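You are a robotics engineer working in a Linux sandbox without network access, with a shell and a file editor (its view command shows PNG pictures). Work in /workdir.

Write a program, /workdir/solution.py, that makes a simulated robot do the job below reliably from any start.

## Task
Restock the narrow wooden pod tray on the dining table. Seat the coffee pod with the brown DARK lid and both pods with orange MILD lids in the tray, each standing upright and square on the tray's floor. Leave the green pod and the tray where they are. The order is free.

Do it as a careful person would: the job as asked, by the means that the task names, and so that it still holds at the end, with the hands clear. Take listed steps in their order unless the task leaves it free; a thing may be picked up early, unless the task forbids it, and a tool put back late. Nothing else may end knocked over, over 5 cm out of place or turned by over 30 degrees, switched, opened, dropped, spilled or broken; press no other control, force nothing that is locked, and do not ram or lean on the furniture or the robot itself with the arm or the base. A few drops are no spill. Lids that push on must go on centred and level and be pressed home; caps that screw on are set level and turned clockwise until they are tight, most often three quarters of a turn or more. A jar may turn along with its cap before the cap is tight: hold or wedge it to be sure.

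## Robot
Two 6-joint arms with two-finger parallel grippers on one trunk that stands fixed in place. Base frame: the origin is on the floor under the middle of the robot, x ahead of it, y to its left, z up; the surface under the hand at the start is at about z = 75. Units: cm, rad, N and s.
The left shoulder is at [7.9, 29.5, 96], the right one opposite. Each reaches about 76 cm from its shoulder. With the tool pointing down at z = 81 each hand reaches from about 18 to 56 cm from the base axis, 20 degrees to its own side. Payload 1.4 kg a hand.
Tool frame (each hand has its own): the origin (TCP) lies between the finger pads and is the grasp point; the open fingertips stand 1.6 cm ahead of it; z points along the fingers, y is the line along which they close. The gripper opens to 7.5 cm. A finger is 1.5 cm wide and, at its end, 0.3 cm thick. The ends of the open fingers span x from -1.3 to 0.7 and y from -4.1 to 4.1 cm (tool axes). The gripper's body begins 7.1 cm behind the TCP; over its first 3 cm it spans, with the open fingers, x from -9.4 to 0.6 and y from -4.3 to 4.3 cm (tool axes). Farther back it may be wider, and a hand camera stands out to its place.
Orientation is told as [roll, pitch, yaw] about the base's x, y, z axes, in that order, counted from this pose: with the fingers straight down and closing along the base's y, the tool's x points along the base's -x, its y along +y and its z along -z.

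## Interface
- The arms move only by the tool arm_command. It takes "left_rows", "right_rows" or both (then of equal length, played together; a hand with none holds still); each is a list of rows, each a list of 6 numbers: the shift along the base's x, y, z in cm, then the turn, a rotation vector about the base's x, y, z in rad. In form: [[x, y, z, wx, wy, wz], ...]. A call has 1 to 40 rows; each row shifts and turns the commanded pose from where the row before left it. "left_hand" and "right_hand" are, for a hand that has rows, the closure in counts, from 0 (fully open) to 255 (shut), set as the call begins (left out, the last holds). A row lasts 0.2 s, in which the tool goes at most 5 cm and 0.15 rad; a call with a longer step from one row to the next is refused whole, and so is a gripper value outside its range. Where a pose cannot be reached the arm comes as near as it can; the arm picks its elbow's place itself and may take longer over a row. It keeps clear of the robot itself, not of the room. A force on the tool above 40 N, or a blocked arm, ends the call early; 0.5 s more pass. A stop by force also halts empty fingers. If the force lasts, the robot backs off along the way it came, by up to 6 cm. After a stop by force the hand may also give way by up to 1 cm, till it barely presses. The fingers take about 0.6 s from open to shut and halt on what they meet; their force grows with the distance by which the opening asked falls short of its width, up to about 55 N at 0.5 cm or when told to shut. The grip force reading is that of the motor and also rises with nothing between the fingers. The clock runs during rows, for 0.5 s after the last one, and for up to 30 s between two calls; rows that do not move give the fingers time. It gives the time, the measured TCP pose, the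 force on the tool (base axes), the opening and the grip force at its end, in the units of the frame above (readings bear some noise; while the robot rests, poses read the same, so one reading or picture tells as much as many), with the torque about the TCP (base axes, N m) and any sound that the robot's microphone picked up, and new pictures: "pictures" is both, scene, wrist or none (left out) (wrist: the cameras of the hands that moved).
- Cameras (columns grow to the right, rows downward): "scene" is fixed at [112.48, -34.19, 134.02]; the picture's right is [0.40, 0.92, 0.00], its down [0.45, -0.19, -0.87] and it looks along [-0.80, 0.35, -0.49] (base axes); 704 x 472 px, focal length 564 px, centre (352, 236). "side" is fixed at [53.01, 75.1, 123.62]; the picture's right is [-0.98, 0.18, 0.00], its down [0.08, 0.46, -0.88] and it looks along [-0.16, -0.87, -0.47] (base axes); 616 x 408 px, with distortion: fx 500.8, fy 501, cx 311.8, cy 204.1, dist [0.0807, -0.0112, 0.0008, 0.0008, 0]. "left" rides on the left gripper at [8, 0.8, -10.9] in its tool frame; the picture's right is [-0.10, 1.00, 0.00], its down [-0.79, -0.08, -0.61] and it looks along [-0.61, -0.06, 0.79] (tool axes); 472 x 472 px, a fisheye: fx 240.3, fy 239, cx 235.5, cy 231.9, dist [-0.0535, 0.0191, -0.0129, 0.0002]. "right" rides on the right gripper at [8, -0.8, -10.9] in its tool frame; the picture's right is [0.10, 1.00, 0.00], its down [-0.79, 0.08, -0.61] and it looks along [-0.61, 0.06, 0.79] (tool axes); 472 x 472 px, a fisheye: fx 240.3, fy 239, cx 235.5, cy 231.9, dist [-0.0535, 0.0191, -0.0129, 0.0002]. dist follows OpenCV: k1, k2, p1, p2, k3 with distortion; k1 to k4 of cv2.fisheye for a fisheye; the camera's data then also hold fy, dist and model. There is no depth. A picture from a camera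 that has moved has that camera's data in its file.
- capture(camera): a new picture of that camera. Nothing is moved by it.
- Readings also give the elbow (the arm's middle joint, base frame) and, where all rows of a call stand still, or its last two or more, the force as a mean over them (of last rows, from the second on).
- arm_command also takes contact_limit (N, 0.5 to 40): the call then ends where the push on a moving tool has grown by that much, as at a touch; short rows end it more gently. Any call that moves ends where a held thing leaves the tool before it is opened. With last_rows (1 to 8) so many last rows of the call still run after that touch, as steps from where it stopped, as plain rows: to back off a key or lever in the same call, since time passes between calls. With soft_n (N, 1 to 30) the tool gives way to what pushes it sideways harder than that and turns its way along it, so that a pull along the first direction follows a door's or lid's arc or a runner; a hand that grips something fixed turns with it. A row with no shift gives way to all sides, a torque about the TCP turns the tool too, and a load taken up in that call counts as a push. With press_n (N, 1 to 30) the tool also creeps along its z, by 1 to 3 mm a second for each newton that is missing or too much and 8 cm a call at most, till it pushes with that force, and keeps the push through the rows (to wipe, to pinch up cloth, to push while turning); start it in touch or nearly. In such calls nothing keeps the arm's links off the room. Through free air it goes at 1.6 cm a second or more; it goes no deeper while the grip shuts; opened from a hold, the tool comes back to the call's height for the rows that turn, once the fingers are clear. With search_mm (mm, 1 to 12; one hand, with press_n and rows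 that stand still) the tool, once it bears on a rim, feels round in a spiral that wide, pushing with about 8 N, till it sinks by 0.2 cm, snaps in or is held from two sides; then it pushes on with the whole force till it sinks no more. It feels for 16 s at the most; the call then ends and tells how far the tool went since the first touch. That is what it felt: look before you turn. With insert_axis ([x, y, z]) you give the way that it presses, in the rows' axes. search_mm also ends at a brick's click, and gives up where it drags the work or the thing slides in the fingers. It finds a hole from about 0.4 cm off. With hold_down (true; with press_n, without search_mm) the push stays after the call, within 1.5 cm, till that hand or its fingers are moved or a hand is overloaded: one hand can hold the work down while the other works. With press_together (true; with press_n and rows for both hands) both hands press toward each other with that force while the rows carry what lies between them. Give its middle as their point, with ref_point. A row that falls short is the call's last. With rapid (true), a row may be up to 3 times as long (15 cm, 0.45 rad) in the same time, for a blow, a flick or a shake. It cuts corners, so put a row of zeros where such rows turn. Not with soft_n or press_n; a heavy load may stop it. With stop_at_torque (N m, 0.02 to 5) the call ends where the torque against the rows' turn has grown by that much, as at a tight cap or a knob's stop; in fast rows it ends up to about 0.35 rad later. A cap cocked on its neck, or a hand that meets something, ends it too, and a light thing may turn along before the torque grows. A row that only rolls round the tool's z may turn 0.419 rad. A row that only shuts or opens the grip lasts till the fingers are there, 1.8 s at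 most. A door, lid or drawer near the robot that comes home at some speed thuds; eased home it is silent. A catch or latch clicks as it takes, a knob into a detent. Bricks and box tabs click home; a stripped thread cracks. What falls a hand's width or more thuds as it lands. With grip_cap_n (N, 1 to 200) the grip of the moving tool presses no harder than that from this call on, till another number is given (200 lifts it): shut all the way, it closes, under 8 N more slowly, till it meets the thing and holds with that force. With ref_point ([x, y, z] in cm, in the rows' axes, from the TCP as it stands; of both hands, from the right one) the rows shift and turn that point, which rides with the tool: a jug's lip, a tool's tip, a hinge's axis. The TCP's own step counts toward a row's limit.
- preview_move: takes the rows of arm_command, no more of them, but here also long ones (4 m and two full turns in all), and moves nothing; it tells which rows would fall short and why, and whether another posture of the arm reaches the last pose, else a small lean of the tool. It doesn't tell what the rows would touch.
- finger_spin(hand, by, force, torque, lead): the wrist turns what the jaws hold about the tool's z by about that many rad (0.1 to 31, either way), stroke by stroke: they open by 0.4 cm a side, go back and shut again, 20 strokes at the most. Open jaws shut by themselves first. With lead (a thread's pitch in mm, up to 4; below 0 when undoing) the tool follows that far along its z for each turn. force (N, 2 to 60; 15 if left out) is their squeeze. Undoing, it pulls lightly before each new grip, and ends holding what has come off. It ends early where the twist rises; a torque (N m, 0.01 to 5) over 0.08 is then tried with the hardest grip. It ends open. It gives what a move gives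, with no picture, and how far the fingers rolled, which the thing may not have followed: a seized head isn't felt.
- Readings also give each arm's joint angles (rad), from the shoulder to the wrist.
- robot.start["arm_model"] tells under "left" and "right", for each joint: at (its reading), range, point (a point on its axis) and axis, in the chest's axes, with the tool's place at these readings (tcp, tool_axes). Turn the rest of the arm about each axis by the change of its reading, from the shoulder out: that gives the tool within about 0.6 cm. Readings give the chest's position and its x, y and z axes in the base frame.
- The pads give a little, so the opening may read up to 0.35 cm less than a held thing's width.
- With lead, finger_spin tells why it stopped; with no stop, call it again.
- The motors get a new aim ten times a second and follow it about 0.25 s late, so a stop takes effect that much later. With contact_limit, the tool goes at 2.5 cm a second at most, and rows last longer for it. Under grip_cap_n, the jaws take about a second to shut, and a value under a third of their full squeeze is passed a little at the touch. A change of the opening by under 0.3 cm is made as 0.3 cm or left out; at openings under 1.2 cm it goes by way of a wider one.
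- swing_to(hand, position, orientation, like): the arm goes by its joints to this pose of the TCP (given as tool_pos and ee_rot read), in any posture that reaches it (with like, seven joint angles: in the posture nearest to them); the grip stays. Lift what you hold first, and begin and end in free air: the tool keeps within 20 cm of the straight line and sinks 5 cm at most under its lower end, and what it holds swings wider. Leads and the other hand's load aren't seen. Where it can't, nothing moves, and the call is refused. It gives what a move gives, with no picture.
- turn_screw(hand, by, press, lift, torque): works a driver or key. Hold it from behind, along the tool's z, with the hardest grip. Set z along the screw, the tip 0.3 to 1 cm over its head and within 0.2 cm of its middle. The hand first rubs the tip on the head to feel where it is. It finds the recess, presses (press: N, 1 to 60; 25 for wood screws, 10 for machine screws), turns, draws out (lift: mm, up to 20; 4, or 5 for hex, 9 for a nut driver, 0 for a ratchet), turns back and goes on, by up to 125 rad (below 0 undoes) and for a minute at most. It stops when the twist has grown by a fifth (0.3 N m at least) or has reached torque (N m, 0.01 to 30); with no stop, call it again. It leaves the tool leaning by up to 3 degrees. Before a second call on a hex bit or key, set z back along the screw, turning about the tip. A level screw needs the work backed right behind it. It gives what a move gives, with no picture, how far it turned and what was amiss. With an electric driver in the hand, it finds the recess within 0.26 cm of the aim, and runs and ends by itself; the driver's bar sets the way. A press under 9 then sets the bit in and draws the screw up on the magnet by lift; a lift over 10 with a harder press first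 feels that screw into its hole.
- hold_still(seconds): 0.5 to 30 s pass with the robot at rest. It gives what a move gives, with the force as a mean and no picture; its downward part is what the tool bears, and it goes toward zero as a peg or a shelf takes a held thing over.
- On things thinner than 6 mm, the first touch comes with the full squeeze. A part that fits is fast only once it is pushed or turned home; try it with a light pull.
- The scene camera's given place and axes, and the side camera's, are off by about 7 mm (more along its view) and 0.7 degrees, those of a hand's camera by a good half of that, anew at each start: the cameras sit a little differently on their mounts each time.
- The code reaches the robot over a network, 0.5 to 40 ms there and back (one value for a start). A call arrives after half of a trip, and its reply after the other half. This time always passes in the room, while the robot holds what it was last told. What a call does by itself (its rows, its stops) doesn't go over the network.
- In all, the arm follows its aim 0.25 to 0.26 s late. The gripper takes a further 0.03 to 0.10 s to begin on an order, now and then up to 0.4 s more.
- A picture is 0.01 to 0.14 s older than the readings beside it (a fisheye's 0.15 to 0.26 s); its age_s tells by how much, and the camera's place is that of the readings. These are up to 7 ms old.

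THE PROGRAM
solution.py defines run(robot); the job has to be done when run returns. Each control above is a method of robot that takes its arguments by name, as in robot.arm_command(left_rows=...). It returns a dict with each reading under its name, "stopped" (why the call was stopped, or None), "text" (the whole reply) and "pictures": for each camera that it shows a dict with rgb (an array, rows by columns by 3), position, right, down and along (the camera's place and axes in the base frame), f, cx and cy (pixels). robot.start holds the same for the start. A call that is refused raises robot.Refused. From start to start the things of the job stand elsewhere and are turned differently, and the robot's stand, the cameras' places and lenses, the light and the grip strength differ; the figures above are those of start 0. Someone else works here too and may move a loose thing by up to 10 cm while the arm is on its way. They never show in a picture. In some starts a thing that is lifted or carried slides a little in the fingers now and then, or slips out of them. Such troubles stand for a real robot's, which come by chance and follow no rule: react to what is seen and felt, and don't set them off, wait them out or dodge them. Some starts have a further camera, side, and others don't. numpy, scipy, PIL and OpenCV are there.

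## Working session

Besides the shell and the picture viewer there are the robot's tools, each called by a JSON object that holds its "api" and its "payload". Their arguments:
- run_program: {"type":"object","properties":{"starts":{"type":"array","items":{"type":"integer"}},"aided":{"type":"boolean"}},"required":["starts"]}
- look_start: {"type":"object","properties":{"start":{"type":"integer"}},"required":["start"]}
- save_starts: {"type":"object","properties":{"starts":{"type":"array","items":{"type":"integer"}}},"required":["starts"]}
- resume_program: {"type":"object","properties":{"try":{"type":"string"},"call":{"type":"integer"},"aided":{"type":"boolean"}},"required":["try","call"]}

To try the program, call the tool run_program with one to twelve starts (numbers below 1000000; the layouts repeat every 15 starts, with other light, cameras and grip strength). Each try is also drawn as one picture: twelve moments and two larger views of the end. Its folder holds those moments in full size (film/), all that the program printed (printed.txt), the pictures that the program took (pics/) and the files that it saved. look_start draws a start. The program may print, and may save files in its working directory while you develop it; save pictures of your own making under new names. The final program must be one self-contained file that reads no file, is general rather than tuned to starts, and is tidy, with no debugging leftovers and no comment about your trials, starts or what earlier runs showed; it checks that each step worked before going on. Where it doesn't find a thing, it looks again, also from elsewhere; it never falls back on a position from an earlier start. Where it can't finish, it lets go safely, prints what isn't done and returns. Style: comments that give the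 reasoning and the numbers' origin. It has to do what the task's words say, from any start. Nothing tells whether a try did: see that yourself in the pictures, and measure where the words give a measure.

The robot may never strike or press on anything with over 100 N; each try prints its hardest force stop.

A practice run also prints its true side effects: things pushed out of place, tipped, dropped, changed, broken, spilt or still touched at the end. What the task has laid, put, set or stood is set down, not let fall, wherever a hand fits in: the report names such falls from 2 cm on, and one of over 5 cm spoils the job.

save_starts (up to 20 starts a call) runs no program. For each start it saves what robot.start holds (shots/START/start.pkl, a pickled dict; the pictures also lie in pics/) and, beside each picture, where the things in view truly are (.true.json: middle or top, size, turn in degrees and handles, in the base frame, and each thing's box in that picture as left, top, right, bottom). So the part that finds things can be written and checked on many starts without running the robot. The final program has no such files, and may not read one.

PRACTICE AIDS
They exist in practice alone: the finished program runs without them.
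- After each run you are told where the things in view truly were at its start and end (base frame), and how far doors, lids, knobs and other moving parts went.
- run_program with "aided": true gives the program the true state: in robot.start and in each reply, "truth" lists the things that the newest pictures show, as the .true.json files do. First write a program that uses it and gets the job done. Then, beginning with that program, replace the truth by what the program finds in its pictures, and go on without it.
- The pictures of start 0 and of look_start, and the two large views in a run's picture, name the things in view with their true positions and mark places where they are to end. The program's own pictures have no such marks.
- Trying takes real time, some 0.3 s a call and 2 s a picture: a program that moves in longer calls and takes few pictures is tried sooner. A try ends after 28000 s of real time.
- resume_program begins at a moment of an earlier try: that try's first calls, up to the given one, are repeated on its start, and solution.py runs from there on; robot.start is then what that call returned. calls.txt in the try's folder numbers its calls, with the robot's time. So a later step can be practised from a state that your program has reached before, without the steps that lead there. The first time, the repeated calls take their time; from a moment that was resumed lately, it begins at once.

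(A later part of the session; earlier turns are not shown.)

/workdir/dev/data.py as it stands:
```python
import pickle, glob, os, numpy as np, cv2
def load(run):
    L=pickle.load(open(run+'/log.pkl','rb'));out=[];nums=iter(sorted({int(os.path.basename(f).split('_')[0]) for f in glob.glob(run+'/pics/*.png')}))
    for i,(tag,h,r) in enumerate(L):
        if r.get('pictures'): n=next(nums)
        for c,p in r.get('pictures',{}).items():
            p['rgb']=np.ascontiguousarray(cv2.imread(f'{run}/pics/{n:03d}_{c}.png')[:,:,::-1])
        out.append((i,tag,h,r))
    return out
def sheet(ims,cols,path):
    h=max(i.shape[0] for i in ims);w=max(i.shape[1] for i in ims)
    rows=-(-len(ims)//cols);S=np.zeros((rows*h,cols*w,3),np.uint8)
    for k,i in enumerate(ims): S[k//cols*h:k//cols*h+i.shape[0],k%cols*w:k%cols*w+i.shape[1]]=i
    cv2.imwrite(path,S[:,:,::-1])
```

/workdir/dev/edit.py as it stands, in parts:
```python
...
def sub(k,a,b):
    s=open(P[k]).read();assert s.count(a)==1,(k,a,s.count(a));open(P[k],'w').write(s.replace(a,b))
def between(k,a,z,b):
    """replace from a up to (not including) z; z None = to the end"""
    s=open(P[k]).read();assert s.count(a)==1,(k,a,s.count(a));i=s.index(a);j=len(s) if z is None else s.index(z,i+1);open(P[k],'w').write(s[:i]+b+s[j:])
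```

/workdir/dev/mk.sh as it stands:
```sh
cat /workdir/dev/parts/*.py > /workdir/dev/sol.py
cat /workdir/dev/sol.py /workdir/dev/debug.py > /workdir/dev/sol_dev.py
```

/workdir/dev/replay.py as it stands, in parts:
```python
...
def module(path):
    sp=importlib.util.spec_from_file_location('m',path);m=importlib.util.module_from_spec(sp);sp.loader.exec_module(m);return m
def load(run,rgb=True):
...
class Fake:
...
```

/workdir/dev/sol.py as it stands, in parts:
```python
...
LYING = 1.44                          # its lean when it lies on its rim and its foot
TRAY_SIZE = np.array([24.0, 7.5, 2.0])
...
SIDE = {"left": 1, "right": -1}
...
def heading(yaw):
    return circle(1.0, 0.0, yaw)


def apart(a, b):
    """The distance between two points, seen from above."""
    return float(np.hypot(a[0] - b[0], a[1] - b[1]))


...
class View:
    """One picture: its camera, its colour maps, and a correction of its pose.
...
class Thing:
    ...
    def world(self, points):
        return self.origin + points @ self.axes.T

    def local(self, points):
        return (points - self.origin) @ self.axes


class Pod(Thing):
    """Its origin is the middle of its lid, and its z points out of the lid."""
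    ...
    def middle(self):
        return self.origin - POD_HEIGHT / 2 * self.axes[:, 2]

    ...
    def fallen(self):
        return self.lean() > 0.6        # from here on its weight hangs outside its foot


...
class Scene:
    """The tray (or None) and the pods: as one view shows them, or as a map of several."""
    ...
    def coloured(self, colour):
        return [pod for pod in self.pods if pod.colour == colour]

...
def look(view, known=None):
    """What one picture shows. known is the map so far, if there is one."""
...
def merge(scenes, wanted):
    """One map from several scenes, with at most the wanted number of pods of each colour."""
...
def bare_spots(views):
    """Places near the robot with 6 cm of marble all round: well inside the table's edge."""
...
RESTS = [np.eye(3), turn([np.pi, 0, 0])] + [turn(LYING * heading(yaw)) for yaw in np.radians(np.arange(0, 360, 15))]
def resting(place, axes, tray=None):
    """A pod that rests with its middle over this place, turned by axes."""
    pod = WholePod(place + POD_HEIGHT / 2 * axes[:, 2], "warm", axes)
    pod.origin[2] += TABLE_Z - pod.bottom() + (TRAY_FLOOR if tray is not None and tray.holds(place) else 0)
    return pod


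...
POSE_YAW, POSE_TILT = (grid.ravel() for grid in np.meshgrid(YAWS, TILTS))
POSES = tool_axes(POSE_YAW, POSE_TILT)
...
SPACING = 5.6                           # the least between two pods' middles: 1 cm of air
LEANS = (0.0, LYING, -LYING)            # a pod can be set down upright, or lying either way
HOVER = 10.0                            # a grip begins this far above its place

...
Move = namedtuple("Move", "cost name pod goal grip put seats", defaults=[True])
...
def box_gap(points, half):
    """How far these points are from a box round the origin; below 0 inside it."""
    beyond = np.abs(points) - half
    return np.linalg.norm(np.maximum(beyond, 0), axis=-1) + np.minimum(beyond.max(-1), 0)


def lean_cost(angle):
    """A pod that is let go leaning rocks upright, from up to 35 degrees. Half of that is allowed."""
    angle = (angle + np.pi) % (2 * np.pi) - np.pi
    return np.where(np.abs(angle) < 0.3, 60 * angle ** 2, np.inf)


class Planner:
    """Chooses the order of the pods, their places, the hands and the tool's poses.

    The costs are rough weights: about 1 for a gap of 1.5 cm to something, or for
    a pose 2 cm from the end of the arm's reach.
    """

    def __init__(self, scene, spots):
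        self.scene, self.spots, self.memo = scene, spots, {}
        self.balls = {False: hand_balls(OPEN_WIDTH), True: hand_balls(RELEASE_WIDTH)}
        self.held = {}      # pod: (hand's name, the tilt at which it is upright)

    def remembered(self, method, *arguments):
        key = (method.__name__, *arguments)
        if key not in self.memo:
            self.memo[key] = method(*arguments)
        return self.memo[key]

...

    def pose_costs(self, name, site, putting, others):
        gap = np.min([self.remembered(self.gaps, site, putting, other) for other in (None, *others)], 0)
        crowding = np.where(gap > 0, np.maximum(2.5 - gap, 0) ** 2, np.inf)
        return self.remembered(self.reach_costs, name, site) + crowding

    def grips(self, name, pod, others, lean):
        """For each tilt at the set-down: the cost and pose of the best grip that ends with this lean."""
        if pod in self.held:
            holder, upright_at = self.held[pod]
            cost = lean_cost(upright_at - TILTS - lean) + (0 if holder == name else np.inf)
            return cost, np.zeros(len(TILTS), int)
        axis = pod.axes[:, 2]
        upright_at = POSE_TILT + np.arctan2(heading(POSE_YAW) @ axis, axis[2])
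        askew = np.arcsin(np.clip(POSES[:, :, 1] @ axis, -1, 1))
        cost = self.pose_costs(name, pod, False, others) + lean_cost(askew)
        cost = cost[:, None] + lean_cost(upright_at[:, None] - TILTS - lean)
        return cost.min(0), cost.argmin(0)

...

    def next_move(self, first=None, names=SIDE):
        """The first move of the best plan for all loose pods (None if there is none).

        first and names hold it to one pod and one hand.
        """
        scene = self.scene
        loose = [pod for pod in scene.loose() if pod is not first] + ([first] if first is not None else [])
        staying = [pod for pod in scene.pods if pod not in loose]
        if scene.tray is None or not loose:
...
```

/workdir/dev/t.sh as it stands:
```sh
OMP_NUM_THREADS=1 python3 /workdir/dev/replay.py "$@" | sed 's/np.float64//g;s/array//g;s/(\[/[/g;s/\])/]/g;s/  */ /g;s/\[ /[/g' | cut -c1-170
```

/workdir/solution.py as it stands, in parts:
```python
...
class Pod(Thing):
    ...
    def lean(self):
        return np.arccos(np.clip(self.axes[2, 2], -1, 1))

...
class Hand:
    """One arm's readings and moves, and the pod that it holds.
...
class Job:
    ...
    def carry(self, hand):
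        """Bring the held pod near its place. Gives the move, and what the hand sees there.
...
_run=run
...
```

```bash
cd /workdir && cat dev/edit.py && python3 - <<'EOF'
import sys; sys.path.insert(0,'dev')
from edit import *
sub('P','''LEANS = (0.0, LYING, -LYING)            # a pod can be set down upright, or lying either way
''','''HOLDS = np.radians(np.arange(-180, 180, 2.5))   # ways to hold a pod: the tilt at which it is then upright
''')
between('P','def lean_cost(angle):','class Planner:','''def lean_cost(angle, parts=1):
    """The cost of a lean, or of one of its equal parts.

    A pod that is let go leaning rocks upright from up to 35 degrees. Half of that is allowed.
    """
    angle = parts * ((angle + np.pi) % (2 * np.pi) - np.pi)
    return np.where(np.abs(angle) < 0.3, 60 * angle ** 2 / parts, np.inf)


def hold_of(pod, yaw, tilt):
    """The tool's tilt at which this pod is upright, if it is gripped with this yaw and tilt."""
    axis = pod.axes[:, 2]
    return tilt + np.arctan2(heading(yaw) @ axis, axis[2])


''')
between('P','    def pose_costs(self','    def next_move(self','''    def best_poses(self, name, site, putting, others):
        """For each of the HOLDS: the cost of the best pose at this pod, and which it is."""
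        if site in self.held:
            return lean_cost(self.held[site] - HOLDS, 2), np.zeros(len(HOLDS), int)
        gap = np.min([self.remembered(self.gaps, site, putting, other) for other in (None, *others)], 0)
        askew = np.arcsin(np.clip(POSES[:, :, 1] @ site.axes[:, 2], -1, 1))
        cost = (self.remembered(self.reach_costs, name, site) + lean_cost(askew)
                + np.where(gap > 0, np.maximum(2.5 - gap, 0) ** 2, np.inf))
        if putting:
            cost += sum(0.5 * max(7.2 - apart(site.origin, other.middle()), 0) ** 2 for other in others)
        cost = cost[:, None] + lean_cost(hold_of(site, POSE_YAW, POSE_TILT)[:, None] - HOLDS, 2)
        return cost.min(0), cost.argmin(0)

    def choices(self, name, site, putting, others):
        # No part of the hand is farther than 20 cm from the TCP.
        near = frozenset(other for other in others if apart(other.origin, site.origin) < 20)
        return self.remembered(self.best_poses, name, site, putting, near)

    def direct(self, pod, goal, others, names=SIDE):
        """The best move that takes this pod to the goal in one grip."""
        moves = []
        for name in names:
            grip_cost, grips = self.choices(name, pod, False, others)
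            put_cost, puts = self.choices(name, goal, True, others)
            k = np.argmin(grip_cost + put_cost)
            moves.append(Move(grip_cost[k] + put_cost[k] + 0.01 * apart(pod.origin, goal.origin), name, pod, goal,
                              *((POSE_YAW[pose], POSE_TILT[pose]) for pose in (grips[k], puts[k]))))
        return min(moves, key=lambda move: move.cost)

    def relayed(self, pod, goal, others, names=SIDE):
        """A stand-in for two moves, with a halt on the table between them."""
        grip = min(self.choices(name, pod, False, others)[0].min() for name in names)
        put = min(self.choices(name, goal, True, others)[0].min() for name in SIDE)
        return Move(15 + grip + put, None, pod, goal, None, None)

    def halt(self, pod, goal, others, names):
        """The best move to a free spot on the table, with a view to the move from there to the goal.

        One grip turns a pod by a quarter turn at most, and only if the wrist can swing
        that way. So a fallen pod may first have to be laid down in another direction.
        """
        best, tray = (np.inf, None), self.scene.tray
        spots = [spot for spot in map(np.array, sorted(self.spots))
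                 if all(apart(spot, other.middle()) > 9 for other in others)
                 and box_gap(tray.local(spot)[:2], TRAY_SIZE[:2] / 2) > 6]
        for axes, spot in itertools.product([RESTS[0], *RESTS[2::2]], spots):
            laid = resting(spot, axes)
            cost = 30 * laid.fallen()       # dearer than any fair way to stand it up
            if cost < best[0]:
                move = self.direct(pod, laid, others, names)
                cost += move.cost
            if cost < best[0]:
                cost += min(self.direct(laid, goal, others).cost, 30)
            if cost < best[0]:
                best = (cost, move._replace(seats=False))
        return best[1]

''')
sub('P','''        self.held = {}      # pod: (hand's name, the tilt at which it is upright)''','''        self.held = {}      # a pod that is in the hand: its hold''')
sub('J','''        axis = pod.axes[:, 2]
        planner.held[pod] = (hand.name, hand.tilt + np.arctan2(axis @ heading(hand.yaw), axis[2]))
''','''        planner.held[pod] = hold_of(pod, hand.yaw, hand.tilt)
''')
EOF
sh dev/mk.sh
cat > dev/f5.py <<'EOF'
"""chains of moves for fallen pods, on true layouts"""
import sys,pickle,glob,json,time;sys.path.insert(0,'/workdir/dev')
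import numpy as np
from replay import module
M=module('/workdir/dev/sol.py');np.set_printoptions(precision=0,suppress=True)
rng=np.random.default_rng(int(sys.argv[1]))
for it in range(int(sys.argv[2])):
    s=rng.integers(15);d=pickle.load(open(f'/workdir/shots/{s}/start.pkl','rb'))
    V=[M.View(d['pictures'][c]) for c in('scene','side')];S=[M.look(v) for v in V];W=M.merge(S,M.WANTED);spots=M.bare_spots(V)
    if W.tray is None: continue
    seated=[M.Pod(W.tray.world(np.array([x,0,5.1])),'warm') for x in rng.permutation([-7,0,7])[:rng.integers(3)]]
    while True:
        p=np.array([rng.uniform(36,62),rng.uniform(-35,35),75])
        if M.box_gap(W.tray.local(p)[:2],M.TRAY_SIZE[:2]/2)>3 and all(M.apart(p,g.origin)>5 for g in W.coloured('green')):break
    k=rng.choice([1,*range(2,26),1,1,1]);pod=M.resting(p,M.RESTS[k]);print(s,'at',p[:2],'axis',pod.axes[:,2].round(1).tolist(),len(spots),'spots',flush=True)
    for n in range(5):
        sc=M.Scene(W.tray,seated+W.coloured('green')+[pod]);t=time.time();m=M.Planner(sc,spots).next_move()
        if m is None: print('    NONE');break
        print('    ',m.name,round(m.cost,1),'SEAT' if m.seats else 'halt',m.goal.middle()[:2],m.goal.axes[:,2].round(1).tolist(),np.degrees([*m.grip,*m.put]),f'{time.time()-t:.0f}s',flush=True)
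        if m.seats:break
        pod=m.goal
EOF
(OMP_NUM_THREADS=1 timeout 500 python3 dev/f5.py 1 14 > /tmp/a.txt 2>&1 &) ; OMP_NUM_THREADS=1 timeout 500 python3 dev/f5.py 2 14; sleep 5; cat /tmp/a.txt
```

```text
P={k:f'/workdir/dev/parts/{v}.py' for k,v in dict(D='10_head',V='20_view',T='30_things',S='35_scene',H='40_hand',P='50_plan',J='60_job',F='37_fallen').items()}
def sub(k,a,b):
    s=open(P[k]).read();assert s.count(a)==1,(k,a,s.count(a));open(P[k],'w').write(s.replace(a,b))
def between(k,a,z,b):
    """replace from a up to (not including) z; z None = to the end"""
    s=open(P[k]).read();assert s.count(a)==1,(k,a,s.count(a));i=s.index(a);j=len(s) if z is None else s.index(z,i+1);open(P[k],'w').write(s[:i]+b+s[j:])
12 at [ 57. -29.] axis [0.9, 0.5, 0.1] 19 spots
     right 1.8 halt [ 30. -28.] [1.0, -0.0, 0.1] [30. 20.  0. 15.] 17s
     right 3.6 SEAT [34. -6.] [0.0, 0.0, 1.0] [  0. -25.  38.  55.] 1s
9 at [ 37. -16.] axis [0.9, -0.5, 0.1] 19 spots
     right 6.9 SEAT [61. -4.] [0.0, 0.0, 1.0] [-30. -25.  45.  50.] 0s
3 at [52. 33.] axis [-0.3, -1.0, 0.1] 10 spots
     left 5.8 SEAT [38. -1.] [0.0, 0.0, 1.0] [-105.  -30.  -45.   50.] 1s
10 at [45.  1.] axis [0.9, -0.5, 0.1] 17 spots
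     left 3.3 halt [36. 28.] [0.9, -0.5, 0.1] [-30.  15. -30.  15.] 16s
     left 4.4 SEAT [42. -9.] [0.0, 0.0, 1.0] [-30. -20. -45.  55.] 0s
10 at [60. -2.] axis [1.0, 0.3, 0.1] 17 spots
     right 9.0 halt [42. 12.] [0.5, 0.9, 0.1] [ 0. 45. 60. 45.] 16s
     left 5.1 SEAT [56. -9.] [0.0, 0.0, 1.0] [ 60. -35. -30.  45.] 0s
8 at [ 39. -21.] axis [0.3, 1.0, 0.1] 22 spots
     right 4.1 SEAT [44. -2.] [0.0, 0.0, 1.0] [ 75. -25.  38.  55.] 0s
13 at [53. -7.] axis [-0.5, -0.9, 0.1] 20 spots
     right 8.0 SEAT [35.  2.] [0.0, 0.0, 1.0] [ 60.  35. 142. -40.] 0s
8 at [59.  8.] axis [0.3, -1.0, 0.1] 22 spots
     left 4.8 halt [ 36. -12.] [0.9, -0.5, 0.1] [-75.  45. -30.  45.] 17s
     right 4.2 SEAT [44. -2.] [0.0, 0.0, 1.0] [-30. -25.  38.  55.] 0s
12 at [ 42. -28.] axis [-1.0, 0.0, 0.1] 19 spots
     right 5.4 SEAT [34. -6.] [0.0, 0.0, 1.0] [  0.  45. -38. -35.] 1s
7 at [46. 33.] axis [0.3, 1.0, 0.1] 24 spots
     left 5.1 SEAT [59. 13.] [0.0, 0.0, 1.0] [ 75. -20. -15.  55.] 0s
11 at [ 40. -22.] axis [-0.7, -0.7, 0.1] 25 spots
     right 7.8 SEAT [ 47. -15.] [0.0, 0.0, 1.0] [ 45.  45. -68. -35.] 0s
9 at [48. -1.] axis [0.0, -0.0, -1.0] 19 spots
     right 9.6 halt [36. 12.] [0.9, 0.5, 0.1] [135. -40.  30.  45.] 15s
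     left 4.3 SEAT [63.  3.] [0.0, 0.0, 1.0] [ 30. -25. -22.  55.] 0s
9 at [60. 18.] axis [0.0, -1.0, 0.1] 19 spots
     left 8.4 halt [ 36. -20.] [0.9, -0.5, 0.1] [-82.  45. -30.  45.] 16s
     right 4.3 SEAT [ 59. -12.] [0.0, 0.0, 1.0] [-30. -25.  22.  55.] 0s
8 at [54.  4.] axis [-0.3, 1.0, 0.1] 22 spots
     left 6.6 SEAT [44. -2.] [0.0, 0.0, 1.0] [-75.  45.  60. -35.] 0s
7 at [ 61. -13.] axis [0.7, -0.7, 0.1] 24 spots
     right 11.6 halt [36. 12.] [0.9, 0.5, 0.1] [-30.  35.  30.  35.] 25s
     left 4.3 SEAT [59. 16.] [0.0, 0.0, 1.0] [ 30. -25. -15.  55.] 0s
13 at [37. 18.] axis [-0.5, -0.9, 0.1] 20 spots
     left 10.7 SEAT [42.  2.] [0.0, 0.0, 1.0] [-120.  -15.  -38.   55.] 0s
8 at [ 41. -17.] axis [-0.7, -0.7, 0.1] 22 spots
     right 6.2 SEAT [44. -2.] [0.0, 0.0, 1.0] [ 45.  45. 135. -35.] 0s
0 at [49. 34.] axis [-1.0, -0.3, 0.1] 17 spots
     left 5.7 SEAT [38.  5.] [0.0, 0.0, 1.0] [ 15.  45.  45. -35.] 1s
14 at [ 43. -24.] axis [-0.5, 0.9, 0.1] 14 spots
     right 5.7 SEAT [45. -2.] [0.0, 0.0, 1.0] [120. -30.  38.  50.] 0s
4 at [56.  8.] axis [-0.9, -0.5, 0.1] 12 spots
     right 6.8 SEAT [44. -5.] [0.0, 0.0, 1.0] [ 30.  35. -60. -40.] 1s
13 at [ 48. -31.] axis [0.3, 1.0, 0.1] 20 spots
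     right 7.0 SEAT [49.  1.] [0.0, 0.0, 1.0] [ 75. -15.  38.  55.] 0s
9 at [43. 24.] axis [-0.7, 0.7, 0.1] 19 spots
     left 12.6 SEAT [63.  3.] [0.0, 0.0, 1.0] [120. -35. -22.  45.] 0s
8 at [ 56. -25.] axis [-0.5, 0.9, 0.1] 22 spots
     right 6.0 SEAT [44. -2.] [0.0, 0.0, 1.0] [120. -25.   7.  55.] 0s
12 at [38. 25.] axis [0.9, -0.5, 0.1] 19 spots
     left 7.0 SEAT [49. -1.] [0.0, 0.0, 1.0] [-30. -20. -82.  55.] 0s
10 at [ 48. -16.] axis [0.0, -0.0, -1.0] 17 spots
     right 10.3 halt [ 36. -36.] [0.5, -0.9, 0.1] [-90. -40. -60.  45.] 16s
     right 4.1 SEAT [40. -9.] [0.0, 0.0, 1.0] [-60. -25.  22.  55.] 0s
0 at [57. 32.] axis [-1.0, -0.3, 0.1] 17 spots
     left 5.8 SEAT [38.  5.] [0.0, 0.0, 1.0] [ 15.  45.  45. -35.] 0s
13 at [37. 12.] axis [0.0, -0.0, -1.0] 20 spots
     left 9.0 halt [ 36. -20.] [0.9, -0.5, 0.1] [ 45. -40. -30.  45.] 17s
     right 4.3 SEAT [38.  2.] [0.0, 0.0, 1.0] [-30. -25.  45.  55.] 0s
6 at [ 53. -18.] axis [-0.3, -1.0, 0.1] 27 spots
     right 6.4 SEAT [54.  9.] [0.0, 0.0, 1.0] [-105.  -40.   38.   40.] 0s
```

```bash
cd /workdir && cat dev/replay.py; cat runs/007_start36/printed.txt; ls runs/007_start36; grep -c . runs/007_start36/calls.txt
```

```text
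import sys,os,glob,pickle,json;sys.path.insert(0,'/workdir/dev')
import numpy as np,cv2
from data import sheet
import importlib.util
np.set_printoptions(precision=2,suppress=True,linewidth=200)
def module(path):
    sp=importlib.util.spec_from_file_location('m',path);m=importlib.util.module_from_spec(sp);sp.loader.exec_module(m);return m
def load(run,rgb=True):
    L=pickle.load(open(run+'/log.pkl','rb'));nums=iter(sorted({int(os.path.basename(f).split('_')[0]) for f in glob.glob(run+'/pics/*.png')}))
    for n,kw,r in L:
        if r.get('pictures'):
            k=next(nums)
            for c,p in r['pictures'].items():
                p['file']=f'{run}/pics/{k:03d}_{c}.png'
                if rgb: p['rgb']=np.ascontiguousarray(cv2.imread(p['file'])[:,:,::-1])
    return L
class End(BaseException): pass
class Fake:
    class Refused(Exception): pass
    def __init__(s,L,cb=None): s.L=L;s.i=0;s.start=L[0][2];s.cb=cb;s.truth={}
    def __getattr__(s,n):
        def call(**kw):
            s.i+=1
            if s.i>=len(s.L): raise End('log ends')
            m,k,r=s.L[s.i]
            if m!=n or set(k)!=set(kw) or k.get('camera')!=kw.get('camera'): raise End(f'diverged at {s.i}: {m} {list(k)} vs {n} {list(kw)}')
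            if 'refused' in r: raise s.Refused(r['refused'])
            if s.cb: s.cb(s.i,n,k,r)
            return r
        return call
def draw(v,things,label=''):
    im=v.lens['rgb'].copy()
    for t in things:
        if t is None: continue
        pts=t.outline(t.local(v.eye()))[0];ok=t.on_edge if len(t.on_edge)==len(pts) else np.ones(len(pts),bool)
        for u,o in zip(v.project(t.world(pts)),ok):
            if np.isfinite(u).all() and abs(u).max()<2000: cv2.circle(im,tuple(np.round(u).astype(int).tolist()),1,(0,0,255) if o else (255,0,0),-1)
    cv2.putText(im,str(label),(5,20),0,.6,(255,0,255),2);return im
def trace(run,lo=0,hi=9999,code=None,quiet=False):
    """replay with prints; returns pictures with overlays by call number"""
    M=module(code or (run+'/solution.py' if os.path.exists(run+'/solution.py') else '/workdir/dev/sol.py'));L=load(run);views={};out=[]
    def say(*a):
        if lo<=rb.i<=hi and not quiet: print(rb.i,*a)
    def cb(i,n,k,r):
        if n=='hold_still':
            for h in last:
                p=np.array(r[h+'_tool_pos'])
                if np.abs(p-last[h]).max()>.1: say(h[0],'settled by',p-last[h])
                last[h]=p
        if n=='arm_command':
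            h='left' if 'left_rows' in k else 'right';d=np.sum(k[h+'_rows'],0)[:3];p=np.array(r[h+'_tool_pos']);old=last.get(h,p);last[h]=p
            say(h[0],'cmd',d,'got',p-old,'at',p,'F',r[h+'_force'],'w',r[h+'_gripper_width'],r['stopped'] or '')
        for t in r.get('truth',[]) if r.get('pictures') else []:
            if 'tray' in t['name']:
                c=np.array(t.get('centre',t.get('top'))[:2]);o=rb.truth.get('tray')
                if o is not None and np.linalg.norm(c-o[0])>.15: say('   TRUE tray moved',o,c,t['yaw'])
                rb.truth['tray']=(c,t['yaw'])
    last={};rb=Fake(L,cb)
    fit0,look0,desc0,nm0=M.fit,M.look,M.descend,M.Planner.next_move
    def note(v,things):
        views.setdefault(rb.i if not hasattr(v,'call') else v.call,(v,{}))[1].update({id(t):t for t in things if t is not None})
    init0=M.View.__init__
    def init(s,*a,**k): init0(s,*a,**k);s.call=rb.i;note(s,[])
    M.View.__init__=init
    depth=[0]
    def look(v,*a,**k):
        depth[0]+=1;s=look0(v,*a,**k);depth[0]-=1;note(v,s.pods+[s.tray])
        say('   look',v.call,'fix',v.fix*[57.3,57.3,1],'tray',s.tray and (s.tray.origin[:2],round(np.degrees(s.tray.yaw())),round(s.tray.support(),2)),*[f'{p.colour[0]}{p.origin[:2]}'+(f'L{np.degrees(p.lean()):.0f}' if p.lean()>.02 else '') for p in s.pods]);return s
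    def fit(v,things,*a,**k):
        res=fit0(v,things,*a,**k)
        if not depth[0] and not isinstance(things[0],M.Fingers):
            note(v,things);t=things[0];say('      fit',type(t).__name__,t.origin,f'sup {t.support():.2f} n {t.on_edge.sum()} lean {np.degrees(np.arccos(min(t.axes[2,2],1))):.0f} fix',v.fix*[57.3,57.3,1])
        return res
    def nm(s,*a,**k):
        m=nm0(s,*a,**k);say('   plan',m and (m.name,round(m.cost,1),m.pod.origin,m.goal.origin,np.degrees([*m.grip,*m.put]).round()));return m
    M.look=look;M.fit=fit;M.Planner.next_move=nm;M.print=lambda *a:say('PRINT',*a)
    try: M.run(rb) if not hasattr(M,'_run') else M._run(rb)
    except End as e: print('END',e)
    return M,L,views
if __name__=='__main__':
    a=sys.argv;M,L,views=trace(a[1],int(a[2]),int(a[3]))
    if len(a)>4:
        ims=[draw(views[int(i)][0],views[int(i)][1].values(),i) for i in a[4].split(',')];sheet(ims,3,'/workdir/dev/m0.png')
Setback: the pod has moved
Setback: the left hand did not settle at its place
Done: all three pods stand in the tray.
calls.txt
film
film.png
log.pkl
pics
printed.txt
solution.py
236
```

```bash
cd /workdir && sh dev/t.sh runs/007_start36 0 999 > /tmp/t.txt; grep -n PRINT /tmp/t.txt; n=$(grep -n "did not settle" /tmp/t.txt | cut -d: -f1); sed -n "$((n-62)),$((n+3))p" /tmp/t.txt
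```

```text
15:15 PRINT Setback: the pod has moved
195:139 PRINT Setback: the left hand did not settle at its place
320:236 PRINT Done: all three pods stand in the tray.
111 fit WholePod [54.56 -1.68 82.86] sup 0.36 n 10 lean 27 fix [-2.6 -2.07 0.89]
111 fit WholePod [54.64 -1.66 82.65] sup 0.42 n 13 lean 11 fix [-2.6 -2.07 0.89]
111 fit Tray [54.85 6.06 75. ] sup 0.98 n 46 lean 0 fix [-2.6 -2.1 0.89]
112 l cmd [-0.34 0.16 -1.15] got [0.65 -0.47 0.08] at [55.88 -2.52 79.83] F [0.8, 0.1, 3.7] w 4.4 
114 fit WholePod [55.28 -2.2 82.06] sup 0.66 n 21 lean 2 fix [-2.6 -2.1 0.89]
114 fit WholePod [55.32 -2.25 81.77] sup 0.59 n 20 lean 17 fix [-2.6 -2.1 0.89]
114 fit WholePod [55.24 -2.14 81.52] sup 0.77 n 37 lean 23 fix [-2.6 -2.1 0.89]
114 fit Tray [54.86 6.08 75. ] sup 1.00 n 47 lean 0 fix [-2.49 -2.12 0.94]
115 l cmd [-2.68 1.37 8.43] got [-3.39 1.75 5.98] at [52.5 -0.77 85.82] F [0.9, -0.4, -1.3] w 4.4 
117 fit WholePod [51.97 -0.47 87.58] sup 0.65 n 31 lean 17 fix [-2.49 -2.12 0.94]
117 fit WholePod [52.03 -0.55 87.93] sup 0.85 n 29 lean 2 fix [-2.49 -2.12 0.94]
117 fit Tray [54.86 6.05 75. ] sup 1.00 n 61 lean 0 fix [-2.61 -1.9 0.92]
118 l cmd [2.03 -0.96 1.86] got [1.97 -1.16 3.23] at [54.47 -1.93 89.06] F [-7.8, 4.2, -1.6] w 4.4 
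120 fit WholePod [54.14 -1.62 91.03] sup 0.73 n 24 lean 9 fix [-2.61 -1.9 0.92]
120 fit WholePod [53.97 -1.71 91.19] sup 0.56 n 19 lean 11 fix [-2.61 -1.9 0.92]
120 fit WholePod [54.17 -1.73 90.69] sup 0.82 n 41 lean 19 fix [-2.61 -1.9 0.92]
120 fit Tray [54.92 6.14 75. ] sup 1.00 n 47 lean 0 fix [-2.88 -1.74 0.98]
121 l cmd [-1.24 0.93 -3.75] got [-1.29 0.83 -3.61] at [53.19 -1.09 85.47] F [2.2, -1.1, 0.3] w 4.4 
123 fit WholePod [52.92 -0.83 87.17] sup 0.80 n 39 lean 18 fix [-2.88 -1.74 0.98]
123 fit Tray [54.96 6.2 75. ] sup 1.00 n 59 lean 0 fix [-2.83 -1.78 0.99]
124 l cmd [0.12 0.06 -2.98] got [0.14 -0.04 -2.74] at [53.36 -1.05 82.74] F [-0.8, -0.1, 1.4] w 4.4 
126 fit WholePod [53.1 -0.92 84.39] sup 0.62 n 31 lean 17 fix [-2.83 -1.78 0.99]
126 fit WholePod [53.01 -0.89 84.76] sup 0.91 n 31 lean 5 fix [-2.83 -1.78 0.99]
126 fit Tray [54.99 6.22 75. ] sup 0.98 n 50 lean 0 fix [-2.78 -1.83 0.98]
127 l cmd [0.98 -0.32 -0.72] got [0.44 -0.18 -1.34] at [53.79 -1.22 81.39] F [-4.0, 1.8, 1.7] w 4.4 
129 fit WholePod [53.54 -1.13 83.29] sup 0.48 n 23 lean 10 fix [-2.78 -1.83 0.98]
129 fit WholePod [53.37 -1.03 83.58] sup 0.59 n 20 lean 20 fix [-2.78 -1.83 0.98]
129 fit WholePod [53.51 -1.07 83.07] sup 0.72 n 36 lean 17 fix [-2.78 -1.83 0.98]
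129 fit WholePod [53.57 -1.14 82.99] sup 0.57 n 29 lean 15 fix [-2.78 -1.83 0.98]
129 fit WholePod [53.47 -1.17 82.94] sup 0.62 n 23 lean 19 fix [-2.78 -1.83 0.98]
129 fit WholePod [53.6 -1.12 83.04] sup 0.74 n 37 lean 17 fix [-2.78 -1.83 0.98]
129 fit WholePod [53.54 -1.09 84.21] sup 0.62 n 20 lean 6 fix [-2.78 -1.83 0.98]
129 fit WholePod [53.31 -1.03 83.74] sup 0.52 n 17 lean 16 fix [-2.78 -1.83 0.98]
129 fit WholePod [53.37 -0.99 84.11] sup 0.27 n 12 lean 13 fix [-2.78 -1.83 0.98]
129 fit Tray [55. 6.23 75. ] sup 1.00 n 49 lean 0 fix [-2.73 -1.86 0.96]
130 l cmd [-0.41 0.25 -2.06] got [0.2 0.01 -1.4 ] at [54. -1.21 79.99] F [1.0, 0.0, 2.6] w 4.4 
132 fit WholePod [53.77 -1.09 81.61] sup 0.68 n 34 lean 18 fix [-2.73 -1.86 0.96]
132 fit WholePod [53.72 -1.12 82.01] sup 0.56 n 19 lean 3 fix [-2.73 -1.86 0.96]
132 fit WholePod [53.52 -0.87 81.99] sup 0.44 n 21 lean 29 fix [-2.73 -1.86 0.96]
132 fit WholePod [53.54 -1.19 80.46] sup 0.31 n 17 lean 14 fix [-2.73 -1.86 0.96]
132 fit WholePod [53.81 -1.34 80.72] sup 0.49 n 20 lean 6 fix [-2.73 -1.86 0.96]
132 fit WholePod [53.62 -1.17 80.75] sup 0.35 n 19 lean 35 fix [-2.73 -1.86 0.96]
132 fit WholePod [53.64 -1.01 82.56] sup 0.37 n 17 lean 12 fix [-2.73 -1.86 0.96]
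132 fit WholePod [53.71 -1.09 82.67] sup 0.48 n 15 lean 0 fix [-2.73 -1.86 0.96]
132 fit WholePod [53.5 -0.87 81.99] sup 0.47 n 23 lean 29 fix [-2.73 -1.86 0.96]
132 fit Tray [54.96 6.22 75. ] sup 0.98 n 49 lean 0 fix [-2.62 -1.91 0.96]
133 l cmd [-0.78 0.31 0.78] got [-0.99 0.6 -0.85] at [53. -0.61 79.13] F [4.3, -3.1, -2.5] w 4.4 
135 fit WholePod [52.8 -0.5 80.82] sup 0.64 n 32 lean 18 fix [-2.62 -1.91 0.96]
135 fit WholePod [53.06 -0.59 81.12] sup 0.75 n 27 lean 5 fix [-2.62 -1.91 0.96]
135 fit WholePod [52.71 -0.44 80.89] sup 0.60 n 30 lean 20 fix [-2.62 -1.91 0.96]
135 fit WholePod [52.83 -0.56 80.57] sup 0.51 n 26 lean 22 fix [-2.62 -1.91 0.96]
135 fit WholePod [52.61 -0.58 79.72] sup 0.60 n 25 lean 8 fix [-2.62 -1.91 0.96]
135 fit WholePod [52.7 -0.6 79.94] sup 0.36 n 20 lean 35 fix [-2.62 -1.91 0.96]
135 fit WholePod [52.67 -0.33 81.73] sup 0.24 n 11 lean 11 fix [-2.62 -1.91 0.96]
135 fit WholePod [52.53 -0.33 81.58] sup 0.62 n 20 lean 16 fix [-2.62 -1.91 0.96]
135 fit WholePod [52.74 -0.37 81.4 ] sup 0.48 n 23 lean 37 fix [-2.62 -1.91 0.96]
135 fit Tray [54.94 6.18 75. ] sup 1.00 n 50 lean 0 fix [-2.61 -1.95 0.92]
136 l cmd [0.82 -0.76 2.94] got [0.63 -0.49 2.66] at [53.63 -1.1 81.79] F [-1.7, 0.9, -1.9] w 4.4 
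138 fit WholePod [53.75 -1.17 83.39] sup 0.53 n 27 lean 13 fix [-2.61 -1.95 0.92]
138 fit WholePod [53.71 -1.16 83.71] sup 0.82 n 28 lean 10 fix [-2.61 -1.95 0.92]
138 fit Tray [54.91 6.14 75. ] sup 1.00 n 49 lean 0 fix [-2.58 -1.9 0.9 ]
139 l cmd [1.24 -0.67 0.44] got [1.67 -0.94 2.23] at [55.3 -2.05 84.04] F [-6.1, 2.9, 1.2] w 4.4 
139 PRINT Setback: the left hand did not settle at its place
140 l cmd [0. 0. 6.44] got [-0.28 0.02 4.66] at [55.02 -2.03 88.7 ] F [1.1, 0.3, -2.6] w 4.4 
142 fit WholePod [55.08 -2.03 90.22] sup 0.69 n 22 lean 12 fix [-2.27 -0.53 0.52]
142 fit WholePod [55.15 -2.08 90.04] sup 0.56 n 19 lean 30 fix [-2.27 -0.53 0.52]
```

```bash
cd /workdir && grep -n "plan" /tmp/t.txt | head -12; sed -n 95,133p /tmp/t.txt | cut -c1-140; python3 - <<'EOF'
import sys;sys.path.insert(0,'dev')
from replay import *
L=load('runs/007_start36')
for i in (99,111,114,123,126,132):
    r=L[i][2]
    print(i,L[i][0],[(t['name'][:18],t.get('centre'),t.get('tilt')) for t in r.get('truth',[]) if 'coffee' in t['name']])
ims=[L[i][2]['pictures']['left']['rgb'] for i in (111,114,123,126,132,135)]
sheet(ims,3,'dev/m0.png')
EOF
```

```text
7:8 plan ('left', (0.4), [49.84, 34.46, 79.6 ], [55.27, 13.22, 80.1 ], [7., 20., -22., 20.])
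10:11 plan ('left', (0.4), [49.94, 34.43, 79.59], [55.31, 13.14, 80.1 ], [7., 20., -22., 20.])
21:21 plan ('left', (0.3), [44.09, 29.72, 79.61], [55.24, 13.26, 80.1 ], [0., 20., -22., 20.])
24:24 plan ('left', (0.3), [44.14, 29.74, 79.58], [55.27, 13.29, 80.1 ], [0., 20., -15., 20.])
38:41 plan ('left', (0.3), [43.67, 30. , 90.6 ], [55.27, 13.29, 80.1 ], [-150., -40., -15., 20.])
42:44 plan ('left', (0.1), [55.52, 13.46, 91.18], [55.79, 13.75, 80.1 ], [-150., -40., -15., 20.])
75:75 plan ('left', (0.9), [25.9 , -15.12, 79.6 ], [53.89, -1.66, 80.1 ], [-68., 30., -30., 30.])
78:78 plan ('left', (0.9), [26.64, -13.98, 79.59], [53.89, -1.66, 80.1 ], [-68., 30., -30., 30.])
92:95 plan ('left', (0.8), [26.63, -13.67, 90.25], [53.89, -1.66, 80.1 ], [-150., -40., -30., 30.])
97:98 plan ('left', (1.1), [51.42, -0.78, 92.15], [54.25, -1.36, 80.1 ], [-150., -40., -30., 45.])
206:142 plan ('left', (1.8), [55.08, -2.03, 90.22], [54.25, -1.36, 80.1 ], [-150., -40., -30., 55.])
210:145 plan ('left', (1.8), [47. , 3.05, 91.46], [54.34, -1.58, 80.1 ], [-150., -40., -30., 50.])
98 fit WholePod [51.46 -0.79 91.96] sup 0.79 n 27 lean 15 fix [-2.27 -0.53 0.52]
98 look 98 fix [-2.76 -2.25 0.71] tray ([55.05, 6.41], 84, (1.0)) w[56.25 14.34] g[50.74 -11.03]
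98 plan ('left', (1.1), [51.42, -0.78, 92.15], [54.25, -1.36, 80.1 ], [-150., -40., -30., 45.])
98 fit Tray [55.04 6.51 75. ] sup 1.00 n 65 lean 0 fix [-2.44 -2.13 0.7 ]
99 fit WholePod [51.32 -0.65 92.26] sup 0.85 n 29 lean 12 fix [-2.44 -2.13 0.7 ]
99 fit Tray [55.06 6.47 75. ] sup 1.00 n 64 lean 0 fix [-2.51 -2.17 0.72]
100 l cmd [3.87 -0.85 -2.33] got [4.04 -0.83 -2.47] at [55.53 -1.57 87.74] F [2.5, -1.8, 0.4] w 4.4 
102 fit WholePod [55.12 -1.29 89.71] sup 0.76 n 25 lean 7 fix [-2.51 -2.17 0.72]
102 fit Tray [54.98 6.31 75. ] sup 1.00 n 48 lean 0 fix [-2.54 -1.87 0.9 ]
103 l cmd [-1.14 0.33 -5.82] got [-0.92 0.44 -5.17] at [54.61 -1.13 82.56] F [0.4, 0.3, 1.8] w 4.4 
105 fit WholePod [54.09 -0.82 84.68] sup 0.43 n 20 lean 13 fix [-2.54 -1.87 0.9 ]
105 fit WholePod [54.16 -0.87 84.75] sup 0.74 n 25 lean 12 fix [-2.54 -1.87 0.9 ]
105 fit WholePod [54.13 -0.84 84.18] sup 0.76 n 38 lean 24 fix [-2.54 -1.87 0.9 ]
105 fit WholePod [54.08 -0.97 83.89] sup 0.54 n 28 lean 15 fix [-2.54 -1.87 0.9 ]
105 fit WholePod [54.22 -0.92 84.22] sup 0.63 n 22 lean 17 fix [-2.54 -1.87 0.9 ]
105 fit WholePod [54.2 -0.89 84.16] sup 0.76 n 38 lean 24 fix [-2.54 -1.87 0.9 ]
105 fit WholePod [54.09 -0.87 84.8 ] sup 0.62 n 21 lean 9 fix [-2.54 -1.87 0.9 ]
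105 fit WholePod [54.08 -0.87 84.83] sup 0.79 n 27 lean 9 fix [-2.54 -1.87 0.9 ]
105 fit Tray [54.86 6.17 75. ] sup 1.00 n 52 lean 0 fix [-2.57 -1.92 0.93]
106 l cmd [0.7 -0.81 -0.76] got [0.55 -0.49 -1.28] at [55.15 -1.61 81.27] F [-3.2, 2.3, 1.2] w 4.4 
108 fit WholePod [54.62 -1.33 83.71] sup 0.62 n 21 lean 11 fix [-2.57 -1.92 0.93]
108 fit WholePod [54.69 -1.42 83.33] sup 0.69 n 24 lean 26 fix [-2.57 -1.92 0.93]
108 fit WholePod [54.65 -1.35 83.32] sup 0.43 n 20 lean 14 fix [-2.57 -1.92 0.93]
108 fit WholePod [54.64 -1.43 82.69] sup 0.61 n 23 lean 11 fix [-2.57 -1.92 0.93]
108 fit WholePod [54.6 -1.29 82.81] sup 0.67 n 24 lean 34 fix [-2.57 -1.92 0.93]
108 fit WholePod [54.53 -1.43 82.62] sup 0.51 n 27 lean 13 fix [-2.57 -1.92 0.93]
108 fit WholePod [54.51 -1.28 83.81] sup 0.75 n 24 lean 9 fix [-2.57 -1.92 0.93]
108 fit WholePod [54.54 -1.28 84.13] sup 0.37 n 11 lean 32 fix [-2.57 -1.92 0.93]
108 fit WholePod [54.64 -1.37 84.15] sup 0.45 n 15 lean 12 fix [-2.57 -1.92 0.93]
108 fit Tray [54.85 6.08 75. ] sup 1.00 n 47 lean 0 fix [-2.6 -2.07 0.89]
109 l cmd [0.22 -0.52 -1.46] got [0.08 -0.44 -1.53] at [55.23 -2.05 79.75] F [-4.9, 3.8, 1.2] w 4.4 
111 fit WholePod [54.5 -1.68 82.23] sup 0.61 n 19 lean 13 fix [-2.6 -2.07 0.89]
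111 fit WholePod [54.54 -1.73 81.97] sup 0.62 n 21 lean 31 fix [-2.6 -2.07 0.89]
111 fit WholePod [54.63 -1.67 82.45] sup 0.42 n 19 lean 15 fix [-2.6 -2.07 0.89]
111 fit WholePod [54.73 -1.81 81.96] sup 0.68 n 23 lean 4 fix [-2.6 -2.07 0.89]
111 fit WholePod [54.52 -1.77 81.51] sup 0.60 n 21 lean 34 fix [-2.6 -2.07 0.89]
111 fit WholePod [54.78 -1.79 81.37] sup 0.72 n 36 lean 22 fix [-2.6 -2.07 0.89]
111 fit WholePod [54.68 -1.68 82.93] sup 0.39 n 11 lean 5 fix [-2.6 -2.07 0.89]
111 fit WholePod [54.56 -1.68 82.86] sup 0.36 n 10 lean 27 fix [-2.6 -2.07 0.89]
99 capture [('dark coffee pod', [51.1, -1.5, 89.3], 9), ('mild coffee pod', [36.1, 16.0, 77.3], 0), ('mild coffee pod', [55.6, 13.7, 77.8], 0), ('decaf coffee pod', [50.0, -11.5, 77.3], 0)]
111 capture [('dark coffee pod', [55.2, -2.6, 79.2], 21), ('mild coffee pod', [36.1, 16.0, 77.3], 0), ('mild coffee pod', [55.6, 13.7, 77.8], 0), ('decaf coffee pod', [50.0, -11.5, 77.3], 0)]
114 capture [('dark coffee pod', [55.8, -3.0, 79.3], 20), ('mild coffee pod', [36.1, 16.0, 77.3], 0), ('mild coffee pod', [55.6, 13.7, 77.8], 0), ('decaf coffee pod', [50.0, -11.5, 77.3], 0)]
123 capture [('dark coffee pod', [53.0, -1.8, 84.9], 17), ('mild coffee pod', [36.1, 16.0, 77.3], 0), ('mild coffee pod', [55.6, 13.7, 77.8], 0), ('decaf coffee pod', [50.0, -11.5, 77.3], 0)]
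126 capture [('dark coffee pod', [53.1, -1.8, 82.1], 17), ('mild coffee pod', [36.1, 16.0, 77.3], 0), ('mild coffee pod', [55.6, 13.7, 77.8], 0), ('decaf coffee pod', [50.0, -11.5, 77.3], 0)]
132 capture [('dark coffee pod', [53.8, -1.9, 79.4], 18), ('mild coffee pod', [36.1, 16.0, 77.3], 0), ('mild coffee pod', [55.6, 13.7, 77.8], 0), ('decaf coffee pod', [50.0, -11.5, 77.3], 0)]
```

View /workdir/dev/m0.png

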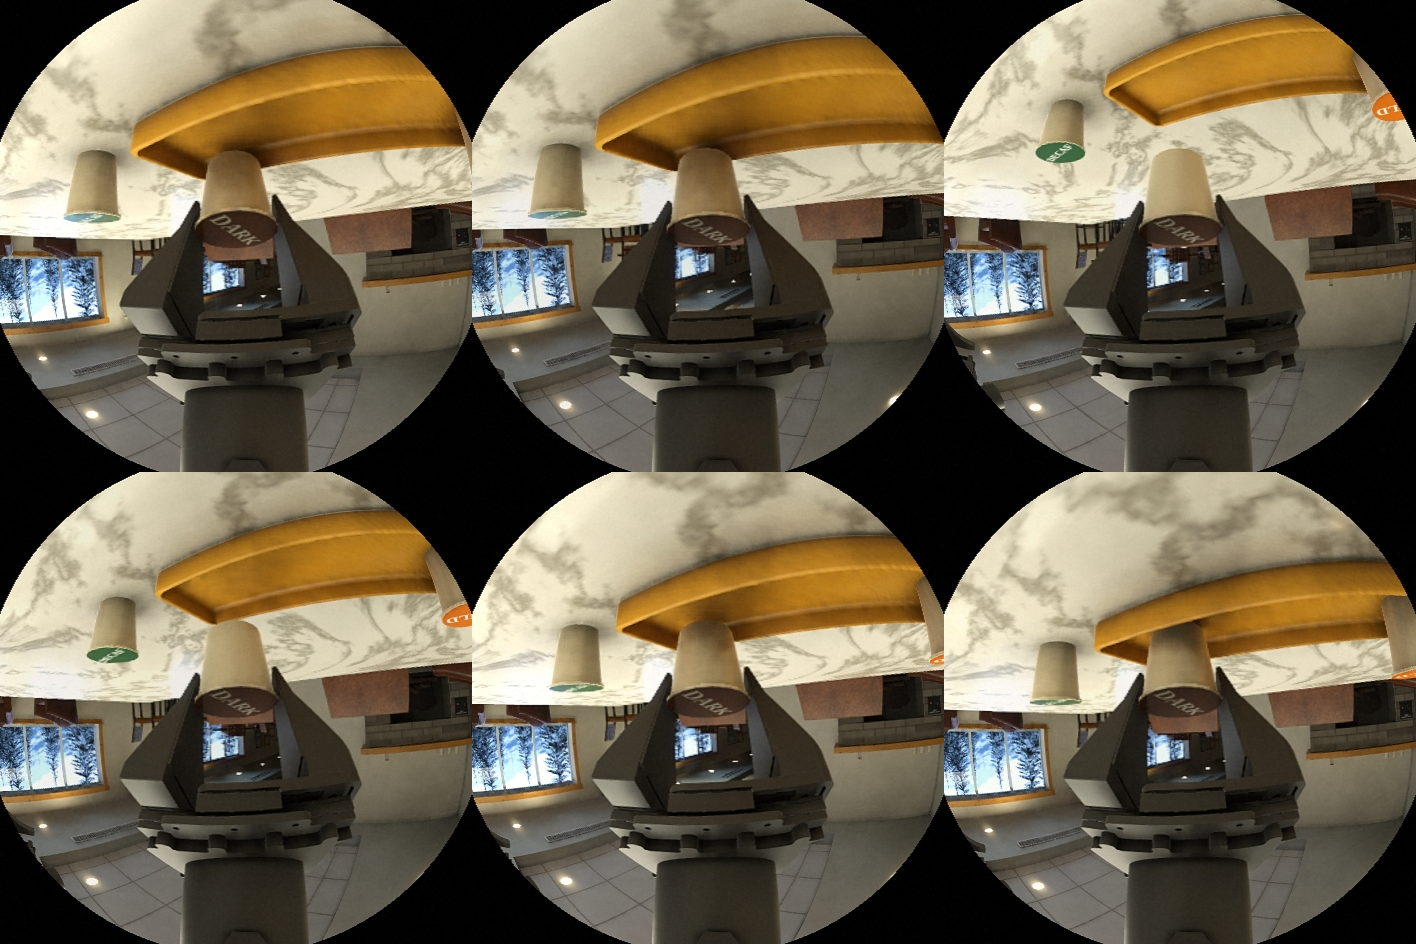

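```bash
cd /workdir && cat > dev/heldset.py <<'EOF'
"""collect the views of held pods, with the truth, from aided runs"""
import sys,glob,pickle,copy;sys.path.insert(0,'/workdir/dev')
import numpy as np
from replay import *
for run in sys.argv[1:]:
    M=module(run+'/solution.py');L=load(run);rb=Fake(L);out=[];hp0=M.Hand.held_pod;carry=[0];last=[None]
    def hp(h,v):
        before=h.load;fix=v.fix.copy()
        if h.load is not last[0]: carry[0]+=1
        p=hp0(h,v);last[0]=h.load
        r=L[rb.i][2];T=[t for t in r.get('truth',[]) if 'coffee' in t['name']]
        t=min(T,key=lambda t:np.linalg.norm(t['centre']-h.position)) if T else None
        if t and np.linalg.norm(t['centre']-h.position)>6: t=None
        out.append(dict(run=run,i=rb.i,carry=carry[0],name=h.name,file=v.lens['file'],lens={k:x for k,x in v.lens.items() if k!='rgb'},position=h.position,axes=h.axes,width=h.width,yaw=h.yaw,tilt=h.tilt,
            co=h.camera_origin,ca=h.camera_axes,hfix=h.fix,fix=fix,before=(before.origin,before.axes),after=(h.load.origin,h.load.axes),truth=t,lean=np.degrees(p.lean())))
        return p
    M.Hand.held_pod=hp;M.print=lambda *a:None
    try: M._run(rb)
    except End as e: print('END',e)
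    pickle.dump(out,open(run+'/held.pkl','wb'));print(run,len(out),flush=True)
EOF
ls -d runs/007_* runs/009_* > /tmp/l; (OMP_NUM_THREADS=1 python3 dev/heldset.py $(sed -n '1~2p' /tmp/l) > /tmp/a.txt 2>&1 &); OMP_NUM_THREADS=1 python3 dev/heldset.py $(sed -n '2~2p' /tmp/l); sleep 45; cat /tmp/a.txt
```

```text
runs/007_start31 26
runs/007_start33 29
runs/007_start36 46
runs/007_start39 31
runs/007_start41 28
runs/007_start44 20
runs/007_start30 29
runs/007_start32 30
runs/007_start35 36
runs/007_start37 30
runs/007_start40 32
runs/007_start42 28
runs/009_start44 31
```

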